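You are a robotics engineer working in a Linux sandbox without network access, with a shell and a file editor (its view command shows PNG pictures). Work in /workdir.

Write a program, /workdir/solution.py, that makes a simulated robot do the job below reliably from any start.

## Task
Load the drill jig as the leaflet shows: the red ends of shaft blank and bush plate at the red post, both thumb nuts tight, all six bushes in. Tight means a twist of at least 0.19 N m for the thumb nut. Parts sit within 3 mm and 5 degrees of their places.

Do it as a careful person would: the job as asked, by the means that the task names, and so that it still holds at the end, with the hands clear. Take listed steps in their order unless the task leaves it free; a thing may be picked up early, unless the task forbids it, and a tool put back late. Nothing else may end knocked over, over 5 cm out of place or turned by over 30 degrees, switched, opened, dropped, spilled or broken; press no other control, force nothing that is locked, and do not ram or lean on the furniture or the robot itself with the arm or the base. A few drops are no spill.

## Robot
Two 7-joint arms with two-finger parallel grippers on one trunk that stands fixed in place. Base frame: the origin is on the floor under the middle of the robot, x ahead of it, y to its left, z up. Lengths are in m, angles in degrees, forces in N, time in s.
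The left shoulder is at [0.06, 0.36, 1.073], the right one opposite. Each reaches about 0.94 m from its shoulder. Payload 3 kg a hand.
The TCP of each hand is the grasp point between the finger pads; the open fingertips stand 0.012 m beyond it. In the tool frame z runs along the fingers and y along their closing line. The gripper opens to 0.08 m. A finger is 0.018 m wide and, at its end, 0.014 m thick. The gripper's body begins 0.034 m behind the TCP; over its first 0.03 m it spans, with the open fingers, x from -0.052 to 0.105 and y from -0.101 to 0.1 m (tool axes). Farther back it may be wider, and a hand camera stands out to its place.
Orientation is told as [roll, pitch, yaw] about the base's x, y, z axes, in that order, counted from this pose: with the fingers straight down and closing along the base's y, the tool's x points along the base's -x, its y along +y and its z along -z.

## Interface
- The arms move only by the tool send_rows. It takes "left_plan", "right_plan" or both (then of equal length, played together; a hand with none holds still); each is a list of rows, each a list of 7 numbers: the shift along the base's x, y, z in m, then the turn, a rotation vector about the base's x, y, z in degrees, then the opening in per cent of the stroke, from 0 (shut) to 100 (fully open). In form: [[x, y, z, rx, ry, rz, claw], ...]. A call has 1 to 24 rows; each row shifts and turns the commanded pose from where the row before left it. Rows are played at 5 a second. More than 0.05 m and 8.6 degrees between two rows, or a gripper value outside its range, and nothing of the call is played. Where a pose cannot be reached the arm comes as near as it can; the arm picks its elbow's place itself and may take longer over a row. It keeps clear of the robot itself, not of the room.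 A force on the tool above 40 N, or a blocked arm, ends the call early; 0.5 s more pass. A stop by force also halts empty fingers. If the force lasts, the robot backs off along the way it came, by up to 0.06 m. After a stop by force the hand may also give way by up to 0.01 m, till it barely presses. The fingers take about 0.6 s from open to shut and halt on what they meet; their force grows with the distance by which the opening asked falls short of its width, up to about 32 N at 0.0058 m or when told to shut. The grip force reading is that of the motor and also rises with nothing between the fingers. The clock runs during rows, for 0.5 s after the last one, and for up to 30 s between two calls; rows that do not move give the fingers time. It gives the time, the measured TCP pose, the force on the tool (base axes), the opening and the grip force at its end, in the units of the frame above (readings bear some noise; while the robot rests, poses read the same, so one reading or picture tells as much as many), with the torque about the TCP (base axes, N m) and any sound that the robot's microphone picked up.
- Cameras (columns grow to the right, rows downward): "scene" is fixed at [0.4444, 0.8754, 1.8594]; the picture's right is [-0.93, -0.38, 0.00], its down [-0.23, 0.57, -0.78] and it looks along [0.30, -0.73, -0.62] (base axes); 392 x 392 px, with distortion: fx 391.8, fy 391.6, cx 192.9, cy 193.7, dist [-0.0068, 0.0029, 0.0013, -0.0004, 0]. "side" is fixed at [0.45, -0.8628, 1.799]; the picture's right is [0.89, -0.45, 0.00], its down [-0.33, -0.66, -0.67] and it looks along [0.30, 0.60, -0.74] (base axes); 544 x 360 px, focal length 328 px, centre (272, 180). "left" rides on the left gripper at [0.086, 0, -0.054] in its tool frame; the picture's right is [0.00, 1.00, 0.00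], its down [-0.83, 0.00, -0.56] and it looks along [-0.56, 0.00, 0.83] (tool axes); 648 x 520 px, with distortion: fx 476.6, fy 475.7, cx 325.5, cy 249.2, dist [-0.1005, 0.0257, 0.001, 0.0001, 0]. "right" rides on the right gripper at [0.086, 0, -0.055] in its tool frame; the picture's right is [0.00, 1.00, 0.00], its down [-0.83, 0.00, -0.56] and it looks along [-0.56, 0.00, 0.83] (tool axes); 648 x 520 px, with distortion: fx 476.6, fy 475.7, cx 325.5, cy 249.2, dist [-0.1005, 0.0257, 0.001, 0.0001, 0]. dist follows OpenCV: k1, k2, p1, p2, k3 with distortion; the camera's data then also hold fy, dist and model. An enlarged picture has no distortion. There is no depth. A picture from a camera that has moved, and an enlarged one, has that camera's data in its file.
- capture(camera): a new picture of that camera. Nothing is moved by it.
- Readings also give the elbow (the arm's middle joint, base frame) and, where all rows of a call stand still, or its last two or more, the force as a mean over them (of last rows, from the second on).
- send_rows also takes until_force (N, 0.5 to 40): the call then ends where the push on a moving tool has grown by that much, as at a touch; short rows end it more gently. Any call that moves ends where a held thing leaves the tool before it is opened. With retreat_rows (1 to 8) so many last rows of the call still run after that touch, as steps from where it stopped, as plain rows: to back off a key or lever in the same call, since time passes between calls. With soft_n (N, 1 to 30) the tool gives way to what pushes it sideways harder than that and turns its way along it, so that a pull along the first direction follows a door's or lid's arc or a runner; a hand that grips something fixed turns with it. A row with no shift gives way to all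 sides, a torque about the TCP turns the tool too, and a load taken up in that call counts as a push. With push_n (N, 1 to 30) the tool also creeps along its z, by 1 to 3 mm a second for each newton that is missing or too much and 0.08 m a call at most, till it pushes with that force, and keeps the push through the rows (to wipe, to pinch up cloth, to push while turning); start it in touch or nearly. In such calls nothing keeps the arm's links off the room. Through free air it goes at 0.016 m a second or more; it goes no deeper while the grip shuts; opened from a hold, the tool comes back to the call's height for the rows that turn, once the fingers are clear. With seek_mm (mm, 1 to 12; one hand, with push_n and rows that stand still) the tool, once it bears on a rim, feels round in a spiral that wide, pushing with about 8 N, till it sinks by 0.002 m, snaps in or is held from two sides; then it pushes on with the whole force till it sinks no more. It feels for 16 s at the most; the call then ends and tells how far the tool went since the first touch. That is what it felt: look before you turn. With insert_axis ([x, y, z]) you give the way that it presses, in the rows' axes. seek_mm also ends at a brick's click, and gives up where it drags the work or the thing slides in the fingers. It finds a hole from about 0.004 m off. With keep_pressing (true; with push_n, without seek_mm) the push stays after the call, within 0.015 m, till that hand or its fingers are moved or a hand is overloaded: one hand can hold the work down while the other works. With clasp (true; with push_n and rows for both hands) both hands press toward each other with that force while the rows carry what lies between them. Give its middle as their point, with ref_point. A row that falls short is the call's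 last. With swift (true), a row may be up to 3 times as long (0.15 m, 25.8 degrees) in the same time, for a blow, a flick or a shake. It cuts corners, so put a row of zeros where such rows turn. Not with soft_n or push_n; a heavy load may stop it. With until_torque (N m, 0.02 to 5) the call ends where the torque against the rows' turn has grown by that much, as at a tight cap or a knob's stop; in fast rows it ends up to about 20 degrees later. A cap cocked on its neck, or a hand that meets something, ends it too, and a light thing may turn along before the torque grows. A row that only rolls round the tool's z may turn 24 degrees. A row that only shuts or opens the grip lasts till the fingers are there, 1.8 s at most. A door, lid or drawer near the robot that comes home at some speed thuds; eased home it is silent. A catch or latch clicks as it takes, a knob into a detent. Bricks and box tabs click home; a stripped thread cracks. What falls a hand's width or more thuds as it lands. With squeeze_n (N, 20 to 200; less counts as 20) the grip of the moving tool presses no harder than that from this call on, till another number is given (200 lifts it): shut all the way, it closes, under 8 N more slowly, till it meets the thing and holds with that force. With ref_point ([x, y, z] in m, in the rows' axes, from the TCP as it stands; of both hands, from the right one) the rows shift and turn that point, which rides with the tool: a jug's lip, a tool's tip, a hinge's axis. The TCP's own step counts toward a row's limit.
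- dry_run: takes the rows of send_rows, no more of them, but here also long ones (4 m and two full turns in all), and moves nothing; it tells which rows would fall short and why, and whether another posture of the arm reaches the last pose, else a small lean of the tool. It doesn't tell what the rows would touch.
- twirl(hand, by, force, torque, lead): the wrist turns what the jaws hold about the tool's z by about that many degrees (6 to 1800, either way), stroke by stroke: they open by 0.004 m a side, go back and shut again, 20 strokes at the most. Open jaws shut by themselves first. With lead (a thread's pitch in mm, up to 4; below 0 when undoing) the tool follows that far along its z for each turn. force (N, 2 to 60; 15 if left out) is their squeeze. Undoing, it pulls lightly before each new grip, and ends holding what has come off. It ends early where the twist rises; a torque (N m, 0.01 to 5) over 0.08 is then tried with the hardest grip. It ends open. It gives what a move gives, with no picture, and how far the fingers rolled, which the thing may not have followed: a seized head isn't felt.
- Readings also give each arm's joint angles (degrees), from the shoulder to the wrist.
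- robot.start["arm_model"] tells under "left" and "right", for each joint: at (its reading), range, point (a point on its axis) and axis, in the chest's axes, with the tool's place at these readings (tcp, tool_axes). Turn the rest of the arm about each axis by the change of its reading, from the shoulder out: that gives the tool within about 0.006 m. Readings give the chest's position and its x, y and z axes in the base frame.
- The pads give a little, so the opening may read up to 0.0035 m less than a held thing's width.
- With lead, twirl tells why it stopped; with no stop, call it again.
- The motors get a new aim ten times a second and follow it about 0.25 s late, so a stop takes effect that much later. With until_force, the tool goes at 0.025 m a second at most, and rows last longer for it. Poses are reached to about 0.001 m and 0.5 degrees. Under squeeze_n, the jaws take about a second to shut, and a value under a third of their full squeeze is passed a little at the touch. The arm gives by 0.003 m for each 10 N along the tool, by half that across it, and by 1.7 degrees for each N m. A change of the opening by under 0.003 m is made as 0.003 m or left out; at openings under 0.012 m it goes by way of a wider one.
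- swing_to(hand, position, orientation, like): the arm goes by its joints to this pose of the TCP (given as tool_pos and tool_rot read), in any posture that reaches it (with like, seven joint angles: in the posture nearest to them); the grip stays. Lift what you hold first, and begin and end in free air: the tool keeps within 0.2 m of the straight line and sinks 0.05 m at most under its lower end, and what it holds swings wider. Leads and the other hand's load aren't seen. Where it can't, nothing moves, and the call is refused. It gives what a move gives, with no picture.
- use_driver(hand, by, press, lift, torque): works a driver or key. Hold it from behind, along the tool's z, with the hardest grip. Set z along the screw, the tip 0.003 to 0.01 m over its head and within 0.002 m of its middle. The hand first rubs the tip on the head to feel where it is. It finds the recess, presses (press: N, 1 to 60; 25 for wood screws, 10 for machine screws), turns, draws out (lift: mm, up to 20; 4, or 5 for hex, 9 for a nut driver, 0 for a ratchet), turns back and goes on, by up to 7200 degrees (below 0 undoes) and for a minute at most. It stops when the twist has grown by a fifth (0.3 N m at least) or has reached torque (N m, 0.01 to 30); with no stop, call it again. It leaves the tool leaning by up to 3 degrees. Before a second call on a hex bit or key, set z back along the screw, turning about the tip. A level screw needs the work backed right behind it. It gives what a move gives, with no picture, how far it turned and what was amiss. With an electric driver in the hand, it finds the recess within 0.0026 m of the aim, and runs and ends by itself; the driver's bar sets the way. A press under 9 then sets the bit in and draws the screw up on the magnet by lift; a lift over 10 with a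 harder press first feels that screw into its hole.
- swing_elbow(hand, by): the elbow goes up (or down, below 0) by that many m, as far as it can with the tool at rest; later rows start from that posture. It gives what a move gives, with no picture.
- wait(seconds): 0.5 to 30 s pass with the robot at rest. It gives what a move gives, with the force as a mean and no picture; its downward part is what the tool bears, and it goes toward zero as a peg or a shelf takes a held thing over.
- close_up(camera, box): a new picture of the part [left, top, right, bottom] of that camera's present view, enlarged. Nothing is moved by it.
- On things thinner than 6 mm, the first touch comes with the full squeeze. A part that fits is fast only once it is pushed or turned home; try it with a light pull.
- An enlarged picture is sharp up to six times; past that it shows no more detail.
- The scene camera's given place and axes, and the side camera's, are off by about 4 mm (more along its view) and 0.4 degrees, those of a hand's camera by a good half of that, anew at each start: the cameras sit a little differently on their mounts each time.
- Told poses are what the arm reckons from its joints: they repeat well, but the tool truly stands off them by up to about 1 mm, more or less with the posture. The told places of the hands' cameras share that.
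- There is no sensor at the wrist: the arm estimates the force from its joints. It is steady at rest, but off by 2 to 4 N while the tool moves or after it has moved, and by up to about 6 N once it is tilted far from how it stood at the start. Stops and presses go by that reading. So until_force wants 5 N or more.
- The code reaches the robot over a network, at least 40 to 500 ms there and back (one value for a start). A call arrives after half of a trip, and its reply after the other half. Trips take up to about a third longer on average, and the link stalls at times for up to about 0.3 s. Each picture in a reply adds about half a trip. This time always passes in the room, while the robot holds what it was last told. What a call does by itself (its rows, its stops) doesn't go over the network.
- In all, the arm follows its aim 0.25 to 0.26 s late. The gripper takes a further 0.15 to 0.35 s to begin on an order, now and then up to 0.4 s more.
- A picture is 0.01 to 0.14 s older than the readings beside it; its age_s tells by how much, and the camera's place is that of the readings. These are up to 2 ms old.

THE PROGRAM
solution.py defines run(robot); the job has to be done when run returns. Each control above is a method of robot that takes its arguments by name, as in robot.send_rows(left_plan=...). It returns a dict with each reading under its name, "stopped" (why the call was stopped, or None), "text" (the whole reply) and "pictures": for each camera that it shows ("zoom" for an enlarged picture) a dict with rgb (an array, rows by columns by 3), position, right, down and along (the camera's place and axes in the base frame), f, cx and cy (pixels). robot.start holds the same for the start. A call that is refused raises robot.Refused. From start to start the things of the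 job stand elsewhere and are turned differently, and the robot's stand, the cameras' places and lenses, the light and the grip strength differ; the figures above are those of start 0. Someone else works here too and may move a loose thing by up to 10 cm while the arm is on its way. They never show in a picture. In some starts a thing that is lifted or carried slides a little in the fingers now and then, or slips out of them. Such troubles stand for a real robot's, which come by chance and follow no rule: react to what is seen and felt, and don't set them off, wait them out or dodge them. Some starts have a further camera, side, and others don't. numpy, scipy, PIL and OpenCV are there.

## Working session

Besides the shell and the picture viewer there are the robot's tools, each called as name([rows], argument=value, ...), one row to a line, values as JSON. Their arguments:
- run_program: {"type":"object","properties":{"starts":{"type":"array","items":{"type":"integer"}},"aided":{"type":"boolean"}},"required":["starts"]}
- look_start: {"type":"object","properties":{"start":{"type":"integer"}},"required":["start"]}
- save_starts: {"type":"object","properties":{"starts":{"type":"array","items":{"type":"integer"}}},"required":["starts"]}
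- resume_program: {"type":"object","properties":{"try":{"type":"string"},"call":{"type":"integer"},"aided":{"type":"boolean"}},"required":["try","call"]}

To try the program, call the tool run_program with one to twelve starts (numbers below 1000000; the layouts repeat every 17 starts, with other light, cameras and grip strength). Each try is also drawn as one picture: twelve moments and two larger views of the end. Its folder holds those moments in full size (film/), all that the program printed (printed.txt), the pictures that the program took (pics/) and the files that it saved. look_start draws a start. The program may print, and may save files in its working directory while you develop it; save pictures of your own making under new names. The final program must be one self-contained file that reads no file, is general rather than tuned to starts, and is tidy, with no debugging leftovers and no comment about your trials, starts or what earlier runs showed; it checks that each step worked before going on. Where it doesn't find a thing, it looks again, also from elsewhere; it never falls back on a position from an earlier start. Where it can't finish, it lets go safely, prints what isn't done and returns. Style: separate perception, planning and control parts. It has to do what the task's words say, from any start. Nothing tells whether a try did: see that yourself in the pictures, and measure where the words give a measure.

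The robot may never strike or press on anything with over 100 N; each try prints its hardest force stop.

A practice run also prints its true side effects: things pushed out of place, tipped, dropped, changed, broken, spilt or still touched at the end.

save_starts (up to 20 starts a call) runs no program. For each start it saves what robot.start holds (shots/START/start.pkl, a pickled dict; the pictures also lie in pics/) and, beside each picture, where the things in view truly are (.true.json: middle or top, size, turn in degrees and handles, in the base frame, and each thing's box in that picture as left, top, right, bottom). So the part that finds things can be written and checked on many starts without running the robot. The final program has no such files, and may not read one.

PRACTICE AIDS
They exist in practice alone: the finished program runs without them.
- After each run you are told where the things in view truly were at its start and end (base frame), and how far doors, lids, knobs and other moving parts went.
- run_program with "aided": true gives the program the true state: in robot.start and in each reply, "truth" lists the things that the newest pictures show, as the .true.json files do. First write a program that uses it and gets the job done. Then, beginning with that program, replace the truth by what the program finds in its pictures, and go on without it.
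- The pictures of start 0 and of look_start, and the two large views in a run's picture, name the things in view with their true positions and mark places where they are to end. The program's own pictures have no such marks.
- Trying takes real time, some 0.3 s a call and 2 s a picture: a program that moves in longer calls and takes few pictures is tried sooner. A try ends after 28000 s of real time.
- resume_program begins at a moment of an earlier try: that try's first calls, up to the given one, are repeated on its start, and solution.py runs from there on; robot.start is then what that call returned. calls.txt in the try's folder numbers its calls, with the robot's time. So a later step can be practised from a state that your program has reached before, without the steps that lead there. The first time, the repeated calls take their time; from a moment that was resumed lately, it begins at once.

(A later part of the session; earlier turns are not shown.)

```bash
cd /workdir && cat src/20_view.py src/60_arm.py
```

```text
# ======================================================================================
# Perception: the hand camera and the fitting of edges
# ======================================================================================

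class Camera:
    """The hand camera's lens and its place on the tool, which calibration corrects."""

    def __init__(self, picture, tool):
        self.lens = picture
        self.size = np.array(picture["rgb"].shape[1::-1])
        self.told = tool.inverse() @ Pose(picture["position"], self.axes(picture))
        self.mount = Pose(self.told.pos, self.told.rot)

    @staticmethod
    def axes(picture):
        told = np.stack([picture["right"], picture["down"], picture["along"]], axis=1)
        return Rotation.from_matrix(told).as_matrix()

    def tool_to_see(self, point, rot, distance):
        """The tool pose with these axes from which point is in the middle of the picture."""
        return Pose(point - rot @ (self.mount.pos + distance * self.mount.axis(2)), rot)

    def box_round(self, tool, points, most_zoom=4.0):
        """The part of the camera's view to enlarge so that it shows these points."""
        pixels = to_pixels(self.lens, (tool @ self.mount).local(points))
        low, high = pixels.min(axis=0), pixels.max(axis=0)
        half = self.size / 2 * np.clip(((high - low) / self.size).max(), 1 / most_zoom, 1)
        middle = np.clip((low + high) / 2, half, self.size - half)
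        return [int(v) for v in (*(middle - half), *(middle + half))]


def to_pixels(lens, points):
    depth = np.maximum(points[..., 2], 1e-4)
    x, y = np.clip(points[..., 0] / depth, -1.5, 1.5), np.clip(points[..., 1] / depth, -1.5, 1.5)
    if lens.get("dist") is not None:
        k1, k2, p1, p2, k3 = lens["dist"]
        r2 = x * x + y * y
        gain = 1 + r2 * (k1 + r2 * (k2 + r2 * k3))
        x, y = (x * gain + 2 * p1 * x * y + p2 * (r2 + 2 * x * x),
                y * gain + 2 * p2 * x * y + p1 * (r2 + 2 * y * y))
    return np.stack([lens["f"] * x + lens["cx"], lens.get("fy", lens["f"]) * y + lens["cy"]], axis=-1)


def sample(image, pixels):
    """The image's values at an array of pixel places with two leading dimensions."""
    pixels = pixels.astype(np.float32)
    return cv2.remap(image, pixels[..., 0], pixels[..., 1], cv2.INTER_LINEAR)


def finger_boxes(gap):
    """Low and high corners, in the tool's axes, of boxes that hold the two fingers."""
    parts = [((-9.3, -0.5, -8), (9.3, 15, 12)), ((-10, 7, -17), (10, 22, -8)),
             ((-11, 10, -36), (11, 27, -17))]
    boxes = []
    for part in parts:
        corners = np.array(part) * MM + gap / 2 * Y
        boxes += [corners, np.sort(corners * [1, -1, 1], axis=0)]
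    return boxes


class View:
    """One picture of the hand camera, with the tool's pose and opening when it was taken."""

    def __init__(self, picture, camera, tool_pos, gap):
        self.lens, self.camera, self.gap = picture, camera, gap
        self.tool = Pose(tool_pos, camera.axes(picture) @ camera.told.rot.T)
        self.image = cv2.GaussianBlur(picture["rgb"].astype(np.float32), (0, 0), 0.8)
        self.size = np.array(self.image.shape[1::-1])

    @property
    def pose(self):
        return self.tool @ self.camera.mount

    def project(self, points):
        return to_pixels(self.lens, self.pose.local(points))

    def shows(self, points, border=3):
        """Which points are inside the picture and not behind a finger."""
        pixels = self.project(points)
        shown = np.all((pixels > border) & (pixels < self.size - 1 - border), axis=-1)
        eye = self.camera.mount.pos
        rays = self.tool.local(points) - eye
        rays[np.abs(rays) < 1e-9] = 1e-9
        for low, high in finger_boxes(self.gap):
            a, b = (low - eye) / rays, (high - eye) / rays
            enters, leaves = np.minimum(a, b).max(axis=-1), np.maximum(a, b).min(axis=-1)
            shown &= (enters > leaves) | (enters > 1)
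        return shown

    def match_edges(self, points, ways, reach):
        """Look across each model edge, reach metres each way, for an edge in the picture.

        Gives how far off that edge is (m; nan if there is none), and how fast a shift of the
        point along each of the base's axes moves the model edge across itself.
        """
        pixels = self.project(points)
        along = unit(self.project(points + 0.1 * MM * ways) - pixels)
        across = along[:, ::-1] * [1, -1]
        scale = self.lens["f"] / self.pose.local(points)[:, 2]
        slopes = np.stack([((self.project(points + 0.1 * MM * e) - pixels) * across).sum(axis=1)
                           for e in (X, Y, Z)], axis=1) / (0.1 * MM * scale[:, None])
        span = max(reach * np.median(scale), 1.5)
        steps = np.arange(-round(2 * span) - 2, round(2 * span) + 3) * 0.5
        middle = pixels[:, None] + steps[None, :, None] * across[:, None]
        left, right = (sample(self.image, middle + side * along[:, None]) for side in (-1, 1))
        profile = (left + right + sample(self.image, middle)) / 3
        level = np.sqrt(profile.mean(axis=2)[:, 1:-1] + 20) / 10
        strength = np.linalg.norm(profile[:, 2:] - profile[:, :-2], axis=2) / level
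        crosswise = np.linalg.norm(right - left, axis=2)[:, 2:-2] / 2 / level[:, 1:-1]
        before, at, after = strength[:, :-2], strength[:, 1:-1], strength[:, 2:]
        is_edge = (at >= before) & (at > after) & (at > 3) & (at > 1.5 * crosswise)
        score = np.where(is_edge, np.sqrt(at) * np.exp(-(steps[2:-2] / span) ** 2), 0)
        best = np.arange(len(points)), score.argmax(axis=1)
        curve = np.minimum(before[best] - 2 * at[best] + after[best], -1e-6)
        offset = steps[2:-2][best[1]] + 0.25 * (before[best] - after[best]) / curve
        return np.where(score[best] > 0, offset / scale, np.nan), slopes


class Body:
    """A shape with a pose to be fitted.

    slack says how far the pose may be off: three shifts (m) and three turns (degrees),
    along the columns of axes and about pivot, a point of the shape.
    """

    def __init__(self, edges, pose, slack, axes=np.eye(3), pivot=(0, 0, 0), hidden=None):
        self.edges, self.pose, self.axes, self.pivot, self.hidden = edges, pose, axes, pivot, hidden
        self.slack = np.concatenate([slack[:3], np.radians(slack[3:])])
        self.support, self.seen = 0.0, 0

    def edges_in(self, view):
        edges = self.edges(self.pose.local(view.pose.pos)) + [np.empty((2, 0, 3))]
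        points, ways = map(np.vstack, zip(*edges))
        points, ways = self.pose(points), ways @ self.pose.rot.T
        shown = view.shows(points)
        if self.hidden is not None:
            shown &= ~self.hidden(view.pose.pos, points)
        return points[shown], ways[shown]


def nudged(pose, step, axes, pivot):
    rot = Rotation.from_rotvec(axes @ step[3:]).as_matrix()
    return Pose(pivot + rot @ (pose.pos - pivot) + axes @ step[:3], rot @ pose.rot)


def fit_bodies(views, bodies, reaches_mm=(3, 2, 1.2, 0.8, 0.5), calibrate=False):
    """Move the bodies (and, to calibrate, the camera's mount) till their edges meet the pictures'.

    Leaves in each body how many edge points were in view and the share of them that fit.
    """
    camera = views[0].camera
    mount_slack = np.array([6 * MM] * 3 + [0.01] * 3) * calibrate
    slack = np.concatenate([body.slack for body in bodies] + [mount_slack])
    moved = np.zeros(len(slack))
    for reach in np.array(reaches_mm) * MM:
        rows, misses, owners = [], [], []
        for view in views:
            for index, body in enumerate(bodies):
                points, ways = body.edges_in(view)
                if len(points) == 0:
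                    continue
                miss, slopes = view.match_edges(points, ways, reach)
                row = np.zeros((len(points), len(bodies) + 1, 2, 3))
                arms = points - body.pose(body.pivot)
                row[:, index] = np.stack([slopes, np.cross(arms, slopes)], axis=1) @ body.axes
                arms = points - view.pose.pos
                row[:, -1] = -np.stack([slopes, np.cross(arms, slopes)], axis=1) @ view.tool.rot
                rows.append(row.reshape(len(points), -1) * slack)
                misses.append(miss)
                owners.append(np.full(len(points), index))
        if not rows:
            return
        rows, misses, owners = np.vstack(rows), np.concatenate(misses), np.concatenate(owners)
        found, misses = np.isfinite(misses), np.nan_to_num(misses)
        step, spread = np.zeros(len(slack)), reach / 3
        for _ in range(5):
            weight = found / (spread ** 2 + (misses - rows @ step) ** 2) / 4
            normal = rows.T @ (rows * weight[:, None]) + np.eye(len(slack))
            step = np.linalg.solve(normal, rows.T @ (weight * misses) - moved)
        moved += step
        fits = found & (np.abs(misses - rows @ step) < 0.35 * MM)
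        steps = (step * slack).reshape(-1, 6)
        for index, body in enumerate(bodies):
            body.pose = nudged(body.pose, steps[index], body.axes, body.pose(body.pivot))
            body.seen = int((owners == index).sum())
            body.support = fits[owners == index].sum() / max(body.seen, 1)
        camera.mount = nudged(camera.mount, steps[-1], np.eye(3), camera.mount.pos)


# ======================================================================================
# Control: the arm
# ======================================================================================

STROKE = 80 * MM
ROW_TIME, MOST_ROWS = 0.2, 24


class Arm:
    """One arm: its last readings, the pose it was last told, and straight moves from there."""

    def __init__(self, robot, side):
        self.robot, self.side = robot, side
        self.read(robot.start)
        self.aim = self.pose
        self.opening = min(self.gap, STROKE)
        self.shoulder = np.array(robot.start["chest position"]) + robot.start["arm_model"][side]["point"][0]

    def read(self, reply):
        rot = Rotation.from_euler("xyz", reply[self.side + "_tool_rot"], degrees=True).as_matrix()
        self.pose = Pose(reply[self.side + "_tool_pos"], rot @ FINGERS_DOWN)
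        self.gap = reply[self.side + "_finger_gap"]
        self.force = np.array(reply[self.side + "_contact_force"])
        self.torque = np.array(reply[self.side + "_wrist_torque"])
        self.joints = np.array(reply[self.side + "_joint angles"])
        self.stopped, self.text = reply["stopped"], reply["text"]

    def take_over(self, reply):
        """After a call that moved the arm by itself, go on from where it now stands."""
        self.read(reply)
        self.aim = self.pose

    def working_yaw(self, pose, yaw):
        """That yaw, give or take full turns, at which the wrist's last joint is in its range."""
        middle = heading(pose.pos - self.shoulder) + 45
        return middle + wrap(yaw - middle)

    def rows_to(self, goals, speed, turn_speed):
        """Rows through the goal poses, easing in and out of each leg."""
        rows, at = [], self.aim
        yaw = heading(at.pos - self.shoulder) - self.joints[6]
        for goal in goals:
            first, last = hand_angles(at.rot), hand_angles(goal.rot)
            first[0] = yaw + wrap(first[0] - yaw)
            near = abs(wrap(last[0] - first[0])) < 20
            yaw = last[0] = first[0] + wrap(last[0] - first[0]) if near else self.working_yaw(goal, last[0])
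            start = at.pos
            seconds = max(norm(goal.pos - start) / speed, norm(last - first) / turn_speed)
            count = max(1, math.ceil(seconds / ROW_TIME))
            pace = np.ones(count) if count < 3 else np.array([0.3, 0.7] + [1] * (count - 2) + [0.7, 0.3])
            for share in np.cumsum(pace) / pace.sum():
                to = Pose(start + share * (goal.pos - start), hand_rot(*(first + share * (last - first))))
                rows.append([*(to.pos - at.pos), *turn_vector(to.rot @ at.rot.T)])
                at = to
        return rows

    def plan(self, rows):
        claw = float(np.clip(100 * self.opening / STROKE, 0, 100))
        return {self.side + "_plan": [[*map(float, row), claw] for row in rows]}

    def play(self, rows, **options):
        """Play rows; False if the robot ended them early."""
        for first in range(0, len(rows), MOST_ROWS):
            self.read(self.robot.send_rows(**self.plan(rows[first:first + MOST_ROWS]), **options))
            if self.stopped:
                break
        return not self.stopped

    def move(self, *goals, speed=0.2, turn_speed=38.0, rest=1, **options):
        """Go through the goal poses; False if stopped on the way."""
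        rows = self.rows_to(goals, speed, turn_speed)
        done = self.play(rows + [[0] * 6] * rest, **options)
        self.aim = goals[-1]
        off = norm(self.pose.pos - self.aim.pos), norm(turn_vector(self.pose.rot @ self.aim.rot.T))
        if not done or off[0] > 1.5 * MM or off[1] > 0.7:
            self.aim = self.pose
        return done

    def settle_at(self, goal, within=0.35 * MM, within_degrees=0.2, tries=4):
        """Work off what the joints' friction leaves between the tool and a goal close by."""
        for _ in range(tries):
            shift, spin = goal.pos - self.pose.pos, turn_vector(goal.rot @ self.pose.rot.T)
            if norm(shift[:2]) < within and abs(shift[2]) < 2 * within and norm(spin) < within_degrees:
                break
            gain = 1.0 if norm(shift) > 1.5 * MM else 0.6
            if not self.play([[*(gain * shift), *(gain * spin)], [0] * 6]):
                self.aim = self.pose
                return False
        self.aim = goal
        return True

    def set_gap(self, gap, rows=2, **options):
        self.opening = gap
        return self.play([[0] * 6] * rows, **options)

    def wait(self, seconds=0.5):
        self.read(self.robot.wait(seconds=seconds))
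```

```bash
cd /workdir && cat dev/exp_base.py dev/exp4.py dev/util.py dev/geo.py dev/mont.py
```

```text
import pickle
np.set_printoptions(precision=2,suppress=True,linewidth=160)
class Rig:
    def __init__(s,robot):
        s.robot=robot; s.arm=Arm(robot,'right'); s.left=Arm(robot,'left'); s.log=[]
        s.cam=None
        if 'right' in robot.start.get('pictures',{}): s.cam=Camera(robot.start['pictures']['right'],s.arm.pose)
        else: s.cam=Camera(robot.capture(camera='right')['pictures']['right'],s.arm.pose)
    def look(s,points=None,most=4,tag=''):
        if points is None: d=s.robot.capture(camera='right'); pic=d['pictures']['right']
        else: d=s.robot.close_up(camera='right',box=s.cam.box_round(s.arm.pose,points,most)); pic=d['pictures']['zoom']
        s.truth=d.get('truth')
        s.log.append(dict(pos=s.arm.pose.pos,rot=s.arm.pose.rot,gap=s.arm.gap,tag=tag,told=(s.cam.told.pos,s.cam.told.rot),mount=(s.cam.mount.pos,s.cam.mount.rot))); pickle.dump(s.log,open('log.pkl','wb'))
        return View(pic,s.cam,s.arm.pose.pos,s.arm.gap)
    def see(s,point,yaw,tilt,dist,size=None,tag=''):
        s.arm.move(s.cam.tool_to_see(np.array(point),hand_rot(yaw,tilt),dist),rest=2)
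        return s.look(None if size is None else np.array(point)+size*np.vstack([np.eye(3),-np.eye(3)]),tag=tag)
    def say(s,n):
        a=s.arm; print(n,a.pose.pos*1000,hand_angles(a.pose.rot),'F',a.force,'gap',round(a.gap*1000,1),a.stopped)
def show(b): return f'{b.pose.pos*1000} ang {Rotation.from_matrix(b.pose.rot).as_euler("ZYX",degrees=True)} sup {b.support:.2f}/{b.seen}'
def truth_of(robot,name):
    return [t for t in robot.start['truth'] if t['name']==name]
def calibrate(g,jig0,plate0):
    T=(jig0.pos+plate0.pos)/2+0.015*Z
    V=[g.see(T+dy*Y,y,t,d) for y,t,d,dy in ((0,34,.26,0),(-85,5,.22,-.07),(0,0,.22,.08),(90,5,.22,.08),(180,28,.24,-.07),(90,30,.22,-.08))]
    jig=Body(jig_edges,jig0,[.01,.01,.01,0,0,3]); pl=Body(plate_edges,plate0,[.01,.01,.01,0,0,3])
    fit_bodies(V,[jig,pl],(6,5,4,3,2,1.2,.8,.5),calibrate=True); print(show(jig),show(pl),g.cam.mount.pos*1000)
    return jig.pose,pl.pose

def extra(a): return [l for l in a.text.split('\n') if not l.startswith(('left_','right_','t:','chest','right joints'))]
def reach(a,p):
    w=p.pos-0.207*p.axis(2)-a.shoulder; z=p.axis(2); al=w@z; side=norm(w-al*z)
    return math.hypot(al,side-0.088)
def run(robot):
    g=Rig(robot); a=g.arm
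    g.left.move(Pose([0.38,0.45,1.2],hand_rot(0)),speed=.24)
    T={}
    def note():
        for t in g.truth: T[(t['name'],tuple(t['centre']))]=t
    g.see([0.58,-0.27,0.8],0,22,0.52,tag='over'); note()
    sh=[t for t in T.values() if t['name']=='shaft blank'][0]
    J=np.array([sh['centre'][0]+.148,sh['centre'][1],0.81])
    for dx,dy,yaw,tilt,d in ((-.04,-.22,0,22,.32),(-.04,-.10,90,5,.26),(-.02,-.20,180,10,.30),(-.05,0,180,34,.30),(0,.24,180,18,.30),(-.04,.07,90,10,.24),(-.04,.06,0,0,.26),(-.03,.26,0,0,.30),(-.04,.31,-65,25,.30),(-.04,.20,-65,34,.30),(-.04,-.08,-85,5,.24)):
        P=J+[dx,dy,0]; goal=g.cam.tool_to_see(P,hand_rot(yaw,tilt),d)
        g.see(P,yaw,tilt,d,tag='survey'); note()
        if norm(a.pose.pos-goal.pos)>.002 or a.stopped: print('short',dx,dy,round(reach(a,goal),3),norm(a.pose.pos-goal.pos),a.joints,a.stopped)
    things=sorted([t for t in T.values() if t['name'] in('drill bush','vee block','thumb nut')],key=lambda t:t['centre'][1])
    for k,(yaw,tilt) in enumerate(((-65,34),(20,0))):
        for t in things[::-1 if k else 1]:
            goal=g.cam.tool_to_see(np.array(t['centre']),hand_rot(yaw,tilt),.2)
            g.see(t['centre'],yaw,tilt,.2,.025 if t['name']!='vee block' else .035,tag=t)
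            if norm(a.pose.pos-goal.pos)>.002 or a.stopped: print('short',t['centre'],round(reach(a,goal),3),norm(a.pose.pos-goal.pos),a.joints,a.stopped)
    pickle.dump(list(T.values()),open('truth.pkl','wb'))
import pickle,glob,json,sys
import numpy as np, cv2
from lib import *
import geo
np.set_printoptions(precision=2,suppress=True,linewidth=160)
def tool_of(p,r): return Pose(p,Rotation.from_euler('xyz',r,degrees=True).as_matrix()@FINGERS_DOWN)
def start_camera(s,side='right'):
    d=pickle.load(open(f'/workdir/shots/{s}/start.pkl','rb'))
    return Camera(d['pictures'][side],tool_of(d[side+'_tool_pos'],d[side+'_tool_rot']))
def draw(view,bodies,scale=1,colors=((255,255,0),(0,255,255),(255,0,255))):
    im=cv2.resize(view.lens['rgb'],None,fx=scale,fy=scale,interpolation=cv2.INTER_CUBIC)
    for k,b in enumerate(bodies):
        P,T=b.edges_in(view)
        for u in (view.project(P)+0.5)*scale-0.5: cv2.circle(im,(int(round(u[0]*16)),int(round(u[1]*16))),14,colors[k%len(colors)],-1,cv2.LINE_AA,4)
    return im
def sheet(ims,cols,out='/workdir/dev/t.png',size=None):
    ims=[cv2.resize(i,size,interpolation=cv2.INTER_AREA) if size else i for i in ims]
    while len(ims)%cols: ims.append(ims[0]*0)
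    cv2.imwrite(out,np.vstack([np.hstack(ims[i:i+cols]) for i in range(0,len(ims),cols)])[:,:,::-1])
def show(b): return f'{b.pose.pos*1000} ang {Rotation.from_matrix(b.pose.rot).as_euler("ZYX",degrees=True)} sup {b.support:.2f}/{b.seen}'
def run_views(run,mount=None):
    d=geo.rundir(run); log=pickle.load(open(d+'/log.pkl','rb'))
    fs=sorted(f for f in glob.glob(d+'/pics/*.png') if not f.split('/')[-1].startswith('000_'))
    fs.sort(key=lambda f:int(f.split('/')[-1].split('_')[0]))
    fs=fs[-len(log):]
    cam=start_camera(int(d.split('start')[-1])%17); cam.told=Pose(*log[0]['told']); cam.mount=Pose(*log[-1]['mount'])
    for f in glob.glob(d+'/pics/000_right.png'): cam.lens=geo.loadf(f)
    V=[View(geo.loadf(f),cam,l['pos'],l['gap']) for f,l in zip(fs,log)]
    for v,l in zip(V,log): v.tag=l['tag']; v.log=l
    return cam,V
def rectify(view,pose,z,x0,x1,y0,y1,res,grid=None):
    xs=np.arange(x0,x1,res); ys=np.arange(y0,y1,res); A,B=np.meshgrid(xs,ys)
    im=sample(view.lens['rgb'],view.project(pose(np.stack([A,B,A*0+z],-1))))
    if grid:
        for u in np.arange(np.ceil(x0/grid)*grid,x1,grid):
            x=int(round((u-x0)/res)); im[::6,x:x+1]=(255,255,0); cv2.putText(im,str(int(round(u*1000))),(x-10,10),0,0.35,(255,255,0),1)
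        for v in np.arange(np.ceil(y0/grid)*grid,y1,grid):
            y=int(round((v-y0)/res)); im[y:y+1,::6]=(255,255,0); cv2.putText(im,str(int(round(v*1000))),(0,y+4),0,0.35,(255,255,0),1)
    return im
import json,glob,cv2,numpy as np
def loadf(f):
    p=json.load(open(f[:-4]+'.json'))
    for k in ('position','right','down','along','dist'):
        if k in p: p[k]=np.array(p[k],float)
    p['rgb']=cv2.imread(f)[:,:,::-1].copy(); p['file']=f
    return p
def rundir(run): return glob.glob(f'/workdir/runs/{int(run):03d}_*')[0]
def load(run,i,cam='*'):
    return loadf(glob.glob(f'{rundir(run)}/pics/{i:03d}_{cam}.png')[0])
def project(pic,P):
    P=np.atleast_2d(P)-pic['position']
    x=P@pic['right'];y=P@pic['down'];z=P@pic['along']
    x=x/z;y=y/z
    if 'dist' in pic:
        k1,k2,p1,p2,k3=pic['dist']; r2=x*x+y*y; f=1+k1*r2+k2*r2*r2+k3*r2**3
        x,y=x*f+2*p1*x*y+p2*(r2+2*x*x), y*f+p1*(r2+2*y*y)+2*p2*x*y
    return np.stack([pic['f']*x+pic['cx'],pic.get('fy',pic['f'])*y+pic['cy']],-1)
def ray(pic,uv):
    uv=np.array(uv,float).reshape(-1,1,2)
    K=np.array([[pic['f'],0,pic['cx']],[0,pic.get('fy',pic['f']),pic['cy']],[0,0,1]])
    n=cv2.undistortPoints(uv,K,pic.get('dist',np.zeros(5))).reshape(-1,2)
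    d=n[:,:1]*pic['right']+n[:,1:]*pic['down']+pic['along']
    return d/np.linalg.norm(d,axis=1,keepdims=True)
def onz(pic,uv,z):
    d=ray(pic,uv); return pic['position']+d*((z-pic['position'][2])/d[:,2:])
def tri(obs):
    A=np.zeros((3,3));b=np.zeros(3)
    for pic,uv in obs:
        d=ray(pic,uv)[0]; M=np.eye(3)-np.outer(d,d); A+=M; b+=M@pic['position']
    P=np.linalg.solve(A,b)
    return P,[np.round(project(p,P)[0]-uv,1) for p,uv in obs]
def rect(pic,z,x0,x1,y0,y1,res):
    xs=np.arange(x0,x1,res); ys=np.arange(y0,y1,res)
    X,Y=np.meshgrid(xs,ys,indexing='ij')
    uv=project(pic,np.stack([X.ravel(),Y.ravel(),np.full(X.size,z)],1)).astype(np.float32).reshape(*X.shape,2)
    return cv2.remap(pic['rgb'],uv[...,0],uv[...,1],cv2.INTER_LINEAR)
import sys,cv2,numpy as np
def mont(files,out,cols=2,rot=False,scale=1):
    ims=[]
    for f in files:
        im=cv2.imread(f)
        if rot: im=cv2.rotate(im,cv2.ROTATE_180)
        im=cv2.resize(im,(int(648*scale),int(520*scale)),interpolation=cv2.INTER_AREA)
        cv2.putText(im,f.split('/')[-1][:-4],(5,18),0,0.55,(0,255,255),1)
        ims.append(im)
    while len(ims)%cols: ims.append(ims[0]*0)
    cv2.imwrite(out,np.vstack([np.hstack(ims[i:i+cols]) for i in range(0,len(ims),cols)]))
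if __name__=='__main__':
    import argparse,glob
    p=argparse.ArgumentParser(); p.add_argument('run'); p.add_argument('ids',nargs='+'); p.add_argument('-c',type=int,default=2); p.add_argument('-r',action='store_true'); p.add_argument('-s',type=float,default=1); p.add_argument('-o',default='dev/t.png')
    a=p.parse_args(); d=glob.glob(f'/workdir/runs/{int(a.run):03d}_*')[0]
    fs=[]
    for i in a.ids: fs+=sorted(glob.glob(f'{d}/pics/{int(i):03d}_*.png'))
    mont(fs,a.o,a.c,a.r,a.s)
```

run_program(starts=[17,19,22,23,24,25,26], aided=true)

```text
start 17: the program ran to its end; ended at 109 s after 65 calls; force stops 0; side effects: none; picture: runs/010_start17/film.png
truly, at the start (base frame, m): vee block middle [0.543, -0.488, 0.815], turned -9.0 degrees; vee block middle [0.632, -0.508, 0.815], turned -13.0 degrees; shaft blank middle [0.474, -0.23, 0.819], turned 90.0 degrees; bush plate middle [0.541, -0.266, 0.806], turned -85.0 degrees; drill bush middle [0.534, 0.01, 0.815], turned -90.0 degrees; drill bush middle [0.489, -0.054, 0.81], turned 127.0 degrees; drill bush middle [0.609, 0.091, 0.81], turned 49.0 degrees; drill bush middle [0.57, -0.026, 0.815], turned -90.0 degrees; drill bush middle [0.662, -0.018, 0.81], turned 115.0 degrees; drill bush middle [0.697, -0.103, 0.81], turned 103.0 degrees; thumb nut middle [0.444, -0.014, 0.807], turned 17.0 degrees; thumb nut middle [0.467, -0.471, 0.807], turned -99.0 degrees; green plug middle [0.463, 0.121, 0.806], turned -180.0 degrees; red plug middle [0.494, 0.126, 0.806], turned 0.0 degrees; blue plug middle [0.521, 0.121, 0.806], turned -180.0 degrees; yellow plug middle [0.55, 0.126, 0.806], turned -180.0 degrees
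truly, at the end (base frame, m): vee block middle [0.543, -0.488, 0.815], turned -9.0 degrees; vee block middle [0.632, -0.508, 0.815], turned -13.0 degrees; shaft blank middle [0.474, -0.23, 0.819], turned 90.0 degrees; bush plate middle [0.541, -0.266, 0.806], turned -85.0 degrees; drill bush middle [0.534, 0.01, 0.815], turned -90.0 degrees; drill bush middle [0.489, -0.054, 0.81], turned 127.0 degrees; drill bush middle [0.609, 0.091, 0.81], turned 49.0 degrees; drill bush middle [0.57, -0.026, 0.815], turned -90.0 degrees; drill bush middle [0.662, -0.018, 0.81], turned 115.0 degrees; drill bush middle [0.697, -0.103, 0.81], turned 103.0 degrees; thumb nut middle [0.444, -0.014, 0.807], turned 17.0 degrees; thumb nut middle [0.467, -0.471, 0.807], turned -99.0 degrees; power key of the roller stand middle [0.742, -0.41, 0.821], slid to -0.0 (shut 0.0, open 0.002); idle roller middle [0.772, -0.41, 0.85], turned to 0.0 degrees (shut 0.0, open 360.0); driven roller middle [0.798, -0.41, 0.85], turned to 0.0 degrees (shut 0.0, open 360.0)
truly, parts that move: power key of the roller stand slides from 0 (shut) to 2 (open) mm: -0 at the start, -0 to -0 on the way, -0 at the end; idle roller turns from 0 (shut) to 360 (open) degrees: 0 at the start, 0 to 0 on the way, 0 at the end; driven roller turns from 0 (shut) to 360 (open) degrees: 0 at the start, 0 to 0 on the way, 0 at the end; digital scale tare button slides from 0 (shut) to 2 (open) mm: -0 at the start, -0 to -0 on the way, -0 at the end

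start 19: the program ran to its end; ended at 88 s after 65 calls; force stops 0; side effects: none; picture: runs/010_start19/film.png
truly, at the start (base frame, m): vee block middle [0.63, -0.249, 0.815], turned -38.0 degrees; vee block middle [0.493, -0.458, 0.815], turned -156.0 degrees; shaft blank middle [0.424, -0.23, 0.819], turned 90.0 degrees; bush plate middle [0.491, -0.25, 0.806], turned -92.0 degrees; drill bush middle [0.52, 0.01, 0.815], turned -105.0 degrees; drill bush middle [0.569, 0.06, 0.81], turned 78.0 degrees; drill bush middle [0.609, -0.055, 0.81], turned -173.0 degrees; drill bush middle [0.609, 0.071, 0.81], turned -6.0 degrees; drill bush middle [0.608, 0.009, 0.81], turned -156.0 degrees; thumb nut middle [0.412, -0.013, 0.807], turned 71.0 degrees; thumb nut middle [0.4, -0.47, 0.807], turned -44.0 degrees; yellow plug middle [0.5, 0.126, 0.806], turned 180.0 degrees; reject crate middle [0.77, -0.09, 0.837], turned -90.0 degrees; crate for good shafts middle [0.88, 0.23, 0.837], turned -90.0 degrees; idle roller middle [0.721, -0.41, 0.85], turned to 0.0 degrees (shut 0.0, open 360.0); power key of the roller stand middle [0.692, -0.41, 0.821], slid to -0.0 (shut 0.0, open 0.002)
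truly, at the end (base frame, m): vee block middle [0.63, -0.249, 0.815], turned -38.0 degrees; vee block middle [0.493, -0.458, 0.815], turned -156.0 degrees; shaft blank middle [0.424, -0.23, 0.819], turned 90.0 degrees; bush plate middle [0.491, -0.25, 0.806], turned -92.0 degrees; drill bush middle [0.569, 0.06, 0.81], turned 78.0 degrees; drill bush middle [0.609, -0.055, 0.81], turned -173.0 degrees; drill bush middle [0.609, 0.071, 0.81], turned -6.0 degrees; drill bush middle [0.608, 0.009, 0.81], turned -156.0 degrees; thumb nut middle [0.412, -0.013, 0.807], turned 71.0 degrees; thumb nut middle [0.4, -0.47, 0.807], turned -44.0 degrees; power key of the roller stand middle [0.692, -0.41, 0.821], slid to -0.0 (shut 0.0, open 0.002); idle roller middle [0.721, -0.41, 0.85], turned to 0.0 degrees (shut 0.0, open 360.0); driven roller middle [0.748, -0.41, 0.85], turned to 0.0 degrees (shut 0.0, open 360.0)
truly, parts that move: idle roller turns from 0 (shut) to 360 (open) degrees: 0 at the start, 0 to 0 on the way, 0 at the end; power key of the roller stand slides from 0 (shut) to 2 (open) mm: -0 at the start, -0 to -0 on the way, -0 at the end; driven roller turns from 0 (shut) to 360 (open) degrees: 0 at the start, 0 to 0 on the way, 0 at the end; right bench drawer slides from 0 (shut) to 340 (open) mm: 0 at the start, 0 to 0 on the way, 0 at the end

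start 22: the program ran to its end; ended at 89 s after 65 calls; force stops 0; side effects: none; picture: runs/010_start22/film.png
truly, at the start (base frame, m): vee block middle [0.565, -0.524, 0.815], turned 77.0 degrees; vee block middle [0.492, -0.547, 0.815], turned 76.0 degrees; shaft blank middle [0.474, -0.28, 0.819], turned 90.0 degrees; bush plate middle [0.531, -0.3, 0.806], turned -92.0 degrees; drill bush middle [0.467, -0.043, 0.81], turned 22.0 degrees; drill bush middle [0.486, -0.003, 0.81], turned 150.0 degrees; drill bush middle [0.669, 0.04, 0.81], turned 143.0 degrees; drill bush middle [0.689, -0.072, 0.81], turned -145.0 degrees; drill bush middle [0.628, 0.022, 0.81], turned -51.0 degrees; drill bush middle [0.688, -0.211, 0.81], turned -61.0 degrees; thumb nut middle [0.489, -0.116, 0.807], turned 158.0 degrees; thumb nut middle [0.445, -0.493, 0.807], turned 20.0 degrees; blue plug middle [0.521, 0.071, 0.806], turned -180.0 degrees; yellow plug middle [0.55, 0.076, 0.806], turned -180.0 degrees; red plug middle [0.494, 0.076, 0.806], turned 0.0 degrees; green plug middle [0.463, 0.071, 0.806], turned -180.0 degrees
truly, at the end (base frame, m): vee block middle [0.565, -0.524, 0.815], turned 77.0 degrees; vee block middle [0.492, -0.547, 0.815], turned 76.0 degrees; shaft blank middle [0.474, -0.28, 0.819], turned 90.0 degrees; bush plate middle [0.531, -0.3, 0.806], turned -92.0 degrees; drill bush middle [0.467, -0.043, 0.81], turned 22.0 degrees; drill bush middle [0.486, -0.003, 0.81], turned 150.0 degrees; drill bush middle [0.669, 0.04, 0.81], turned 143.0 degrees; drill bush middle [0.689, -0.072, 0.81], turned -145.0 degrees; drill bush middle [0.628, 0.022, 0.81], turned -51.0 degrees; drill bush middle [0.688, -0.211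, 0.81], turned -61.0 degrees; thumb nut middle [0.489, -0.116, 0.807], turned 158.0 degrees; thumb nut middle [0.445, -0.493, 0.807], turned 20.0 degrees; power key of the roller stand middle [0.742, -0.46, 0.821], slid to -0.0 (shut 0.0, open 0.002); idle roller middle [0.772, -0.46, 0.85], turned to 0.0 degrees (shut 0.0, open 360.0); driven roller middle [0.798, -0.46, 0.85], turned to 0.0 degrees (shut 0.0, open 360.0)
truly, parts that move: power key of the roller stand slides from 0 (shut) to 2 (open) mm: -0 at the start, -0 to -0 on the way, -0 at the end; idle roller turns from 0 (shut) to 360 (open) degrees: 0 at the start, 0 to 0 on the way, 0 at the end; driven roller turns from 0 (shut) to 360 (open) degrees: 0 at the start, 0 to 0 on the way, 0 at the end

start 23: the program ran to its end; ended at 94 s after 65 calls; force stops 0; side effects: none; picture: runs/010_start23/film.png
truly, at the start (base frame, m): vee block middle [0.648, -0.43, 0.815], turned -8.0 degrees; vee block middle [0.696, -0.302, 0.815], turned 169.0 degrees; shaft blank middle [0.474, -0.23, 0.819], turned 90.0 degrees; bush plate middle [0.545, -0.211, 0.806], turned -86.0 degrees; drill bush middle [0.466, -0.058, 0.81], turned -96.0 degrees; drill bush middle [0.534, -0.026, 0.815], turned -90.0 degrees; drill bush middle [0.611, -0.057, 0.81], turned -114.0 degrees; drill bush middle [0.551, 0.073, 0.81], turned 171.0 degrees; drill bush middle [0.674, -0.021, 0.81], turned 23.0 degrees; drill bush middle [0.59, 0.104, 0.81], turned -119.0 degrees; thumb nut middle [0.468, -0.008, 0.807], turned -88.0 degrees; thumb nut middle [0.522, -0.503, 0.807], turned -64.0 degrees; green plug middle [0.463, 0.121, 0.806], turned -180.0 degrees; red plug middle [0.494, 0.126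, 0.806], turned 0.0 degrees; blue plug middle [0.521, 0.121, 0.806], turned -180.0 degrees; yellow plug middle [0.55, 0.126, 0.806], turned -180.0 degrees
truly, at the end (base frame, m): vee block middle [0.648, -0.43, 0.815], turned -8.0 degrees; vee block middle [0.696, -0.302, 0.815], turned 169.0 degrees; shaft blank middle [0.474, -0.23, 0.819], turned 90.0 degrees; bush plate middle [0.545, -0.211, 0.806], turned -86.0 degrees; drill bush middle [0.466, -0.058, 0.81], turned -96.0 degrees; drill bush middle [0.534, -0.026, 0.815], turned -90.0 degrees; drill bush middle [0.611, -0.057, 0.81], turned -114.0 degrees; drill bush middle [0.551, 0.073, 0.81], turned 171.0 degrees; drill bush middle [0.674, -0.021, 0.81], turned 23.0 degrees; drill bush middle [0.59, 0.104, 0.81], turned -119.0 degrees; thumb nut middle [0.468, -0.008, 0.807], turned -88.0 degrees; thumb nut middle [0.522, -0.503, 0.807], turned -64.0 degrees; idle roller middle [0.772, -0.41, 0.85], turned to 0.0 degrees (shut 0.0, open 360.0); driven roller middle [0.798, -0.41, 0.85], turned to 0.0 degrees (shut 0.0, open 360.0)
truly, parts that move: idle roller turns from 0 (shut) to 360 (open) degrees: 0 at the start, 0 to 0 on the way, 0 at the end; power key of the roller stand slides from 0 (shut) to 2 (open) mm: -0 at the start, -0 to -0 on the way, -0 at the end; driven roller turns from 0 (shut) to 360 (open) degrees: 0 at the start, 0 to 0 on the way, 0 at the end
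short -0.04 0.31 0.591 0.0022292721353440533 [ 8.4 26.4 30.1 96.9 13.9 55.8 92.7] None

start 24: the program ran to its end; ended at 95 s after 65 calls; force stops 0; side effects: none; picture: runs/010_start24/film.png
truly, at the start (base frame, m): vee block middle [0.724, -0.485, 0.815], turned -48.0 degrees; vee block middle [0.573, -0.493, 0.815], turned 161.0 degrees; shaft blank middle [0.524, -0.23, 0.819], turned 90.0 degrees; bush plate middle [0.583, -0.208, 0.806], turned -102.0 degrees; drill bush middle [0.65, -0.062, 0.81], turned 0.0 degrees; drill bush middle [0.513, 0.024, 0.81], turned -6.0 degrees; drill bush middle [0.734, -0.054, 0.81], turned -77.0 degrees; drill bush middle [0.649, 0.114, 0.81], turned -38.0 degrees; drill bush middle [0.732, -0.008, 0.81], turned 23.0 degrees; drill bush middle [0.715, 0.056, 0.81], turned -47.0 degrees; thumb nut middle [0.512, -0.025, 0.807], turned -93.0 degrees; thumb nut middle [0.521, -0.405, 0.807], turned 98.0 degrees; yellow plug middle [0.6, 0.126, 0.806], turned -180.0 degrees; blue plug middle [0.571, 0.121, 0.806], turned -180.0 degrees; red plug middle [0.544, 0.126, 0.806], turned 0.0 degrees; green plug middle [0.513, 0.121, 0.806], turned -180.0 degrees
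truly, at the end (base frame, m): vee block middle [0.724, -0.485, 0.815], turned -48.0 degrees; vee block middle [0.573, -0.493, 0.815], turned 161.0 degrees; shaft blank middle [0.524, -0.23, 0.819], turned 90.0 degrees; bush plate middle [0.583, -0.208, 0.806], turned -102.0 degrees; drill bush middle [0.65, -0.062, 0.81], turned 0.0 degrees; drill bush middle [0.513, 0.024, 0.81], turned -6.0 degrees; drill bush middle [0.734, -0.054, 0.81], turned -77.0 degrees; drill bush middle [0.649, 0.114, 0.81], turned -38.0 degrees; drill bush middle [0.732, -0.008, 0.81], turned 23.0 degrees; drill bush middle [0.715, 0.056, 0.81], turned -47.0 degrees; thumb nut middle [0.512, -0.025, 0.807], turned -93.0 degrees; thumb nut middle [0.521, -0.405, 0.807], turned 98.0 degrees; power key of the roller stand middle [0.792, -0.41, 0.821], slid to -0.0 (shut 0.0, open 0.002); idle roller middle [0.822, -0.41, 0.85], turned to 0.0 degrees (shut 0.0, open 360.0); driven roller middle [0.848, -0.41, 0.85], turned to 0.0 degrees (shut 0.0, open 360.0)
truly, parts that move: idle roller turns from 0 (shut) to 360 (open) degrees: 0 at the start, 0 to 0 on the way, 0 at the end; power key of the roller stand slides from 0 (shut) to 2 (open) mm: -0 at the start, -0 to -0 on the way, -0 at the end; driven roller turns from 0 (shut) to 360 (open) degrees: 0 at the start, 0 to 0 on the way, 0 at the end
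short -0.04 0.31 0.632 0.0020015315038528258 [13.6 33.4 23.2 84.3 13.9 61.6 91.4] None

start 25: the program ran to its end; ended at 93 s after 65 calls; force stops 0; side effects: none; picture: runs/010_start25/film.png
truly, at the start (base frame, m): vee block middle [0.487, -0.525, 0.815], turned -9.0 degrees; vee block middle [0.633, -0.508, 0.815], turned 151.0 degrees; shaft blank middle [0.474, -0.28, 0.819], turned 90.0 degrees; bush plate middle [0.548, -0.263, 0.806], turned -90.0 degrees; drill bush middle [0.543, -0.009, 0.81], turned 25.0 degrees; drill bush middle [0.686, -0.058, 0.81], turned -26.0 degrees; drill bush middle [0.632, -0.108, 0.81], turned 8.0 degrees; drill bush middle [0.597, -0.111, 0.81], turned 140.0 degrees; drill bush middle [0.643, -0.024, 0.81], turned 168.0 degrees; drill bush middle [0.669, -0.097, 0.81], turned -38.0 degrees; thumb nut middle [0.474, -0.021, 0.807], turned 136.0 degrees; thumb nut middle [0.492, -0.463, 0.807], turned -87.0 degrees; green plug middle [0.463, 0.071, 0.806], turned -180.0 degrees; red plug middle [0.494, 0.076, 0.806], turned 0.0 degrees; blue plug middle [0.521, 0.071, 0.806], turned -180.0 degrees; yellow plug middle [0.55, 0.076, 0.806], turned -180.0 degrees
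truly, at the end (base frame, m): vee block middle [0.487, -0.525, 0.815], turned -9.0 degrees; vee block middle [0.633, -0.508, 0.815], turned 151.0 degrees; shaft blank middle [0.474, -0.28, 0.819], turned 90.0 degrees; bush plate middle [0.548, -0.263, 0.806], turned -90.0 degrees; drill bush middle [0.543, -0.009, 0.81], turned 25.0 degrees; drill bush middle [0.686, -0.058, 0.81], turned -26.0 degrees; drill bush middle [0.632, -0.108, 0.81], turned 8.0 degrees; drill bush middle [0.597, -0.111, 0.81], turned 140.0 degrees; drill bush middle [0.643, -0.024, 0.81], turned 168.0 degrees; drill bush middle [0.669, -0.097, 0.81], turned -38.0 degrees; thumb nut middle [0.474, -0.021, 0.807], turned 136.0 degrees; thumb nut middle [0.492, -0.463, 0.807], turned -87.0 degrees; idle roller middle [0.772, -0.46, 0.85], turned to 0.0 degrees (shut 0.0, open 360.0); driven roller middle [0.798, -0.46, 0.85], turned to 0.0 degrees (shut 0.0, open 360.0)
truly, parts that move: idle roller turns from 0 (shut) to 360 (open) degrees: 0 at the start, 0 to 0 on the way, 0 at the end; power key of the roller stand slides from 0 (shut) to 2 (open) mm: -0 at the start, -0 to -0 on the way, -0 at the end; driven roller turns from 0 (shut) to 360 (open) degrees: 0 at the start, 0 to 0 on the way, 0 at the end

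start 26: the program ran to its end; ended at 108 s after 65 calls; force stops 0; side effects: none; picture: runs/010_start26/film.png
truly, at the start (base frame, m): vee block middle [0.434, -0.458, 0.815], turned -174.0 degrees; vee block middle [0.495, -0.473, 0.815], turned -172.0 degrees; shaft blank middle [0.424, -0.28, 0.819], turned 90.0 degrees; bush plate middle [0.498, -0.267, 0.806], turned -87.0 degrees; drill bush middle [0.463, 0.02, 0.81], turned -153.0 degrees; drill bush middle [0.484, -0.076, 0.815], turned -90.0 degrees; drill bush middle [0.647, -0.081, 0.81], turned -69.0 degrees; drill bush middle [0.612, 0.023, 0.81], turned -45.0 degrees; drill bush middle [0.418, -0.058, 0.81], turned 150.0 degrees; drill bush middle [0.634, -0.028, 0.81], turned 66.0 degrees; thumb nut middle [0.414, -0.011, 0.807], turned -49.0 degrees; thumb nut middle [0.387, -0.445, 0.807], turned -3.0 degrees; yellow plug middle [0.5, 0.076, 0.806], turned -180.0 degrees; blue plug middle [0.471, 0.071, 0.806], turned -180.0 degrees; red plug middle [0.444, 0.076, 0.806], turned 0.0 degrees; green plug middle [0.413, 0.071, 0.806], turned -180.0 degrees
truly, at the end (base frame, m): vee block middle [0.434, -0.458, 0.815], turned -174.0 degrees; vee block middle [0.495, -0.473, 0.815], turned -172.0 degrees; shaft blank middle [0.424, -0.28, 0.819], turned 90.0 degrees; bush plate middle [0.498, -0.267, 0.806], turned -87.0 degrees; drill bush middle [0.463, 0.02, 0.81], turned -153.0 degrees; drill bush middle [0.484, -0.076, 0.815], turned -90.0 degrees; drill bush middle [0.647, -0.081, 0.81], turned -69.0 degrees; drill bush middle [0.612, 0.023, 0.81], turned -45.0 degrees; drill bush middle [0.418, -0.058, 0.81], turned 150.0 degrees; drill bush middle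 [0.634, -0.028, 0.81], turned 66.0 degrees; thumb nut middle [0.414, -0.011, 0.807], turned -49.0 degrees; thumb nut middle [0.387, -0.445, 0.807], turned -3.0 degrees; power key of the roller stand middle [0.692, -0.46, 0.821], slid to -0.0 (shut 0.0, open 0.002); idle roller middle [0.722, -0.46, 0.85], turned to 0.0 degrees (shut 0.0, open 360.0); driven roller middle [0.748, -0.46, 0.85], turned to 0.0 degrees (shut 0.0, open 360.0)
truly, parts that move: power key of the roller stand slides from 0 (shut) to 2 (open) mm: -0 at the start, -0 to -0 on the way, -0 at the end; idle roller turns from 0 (shut) to 360 (open) degrees: 0 at the start, 0 to 0 on the way, 0 at the end; driven roller turns from 0 (shut) to 360 (open) degrees: 0 at the start, 0 to 0 on the way, 0 at the end
```

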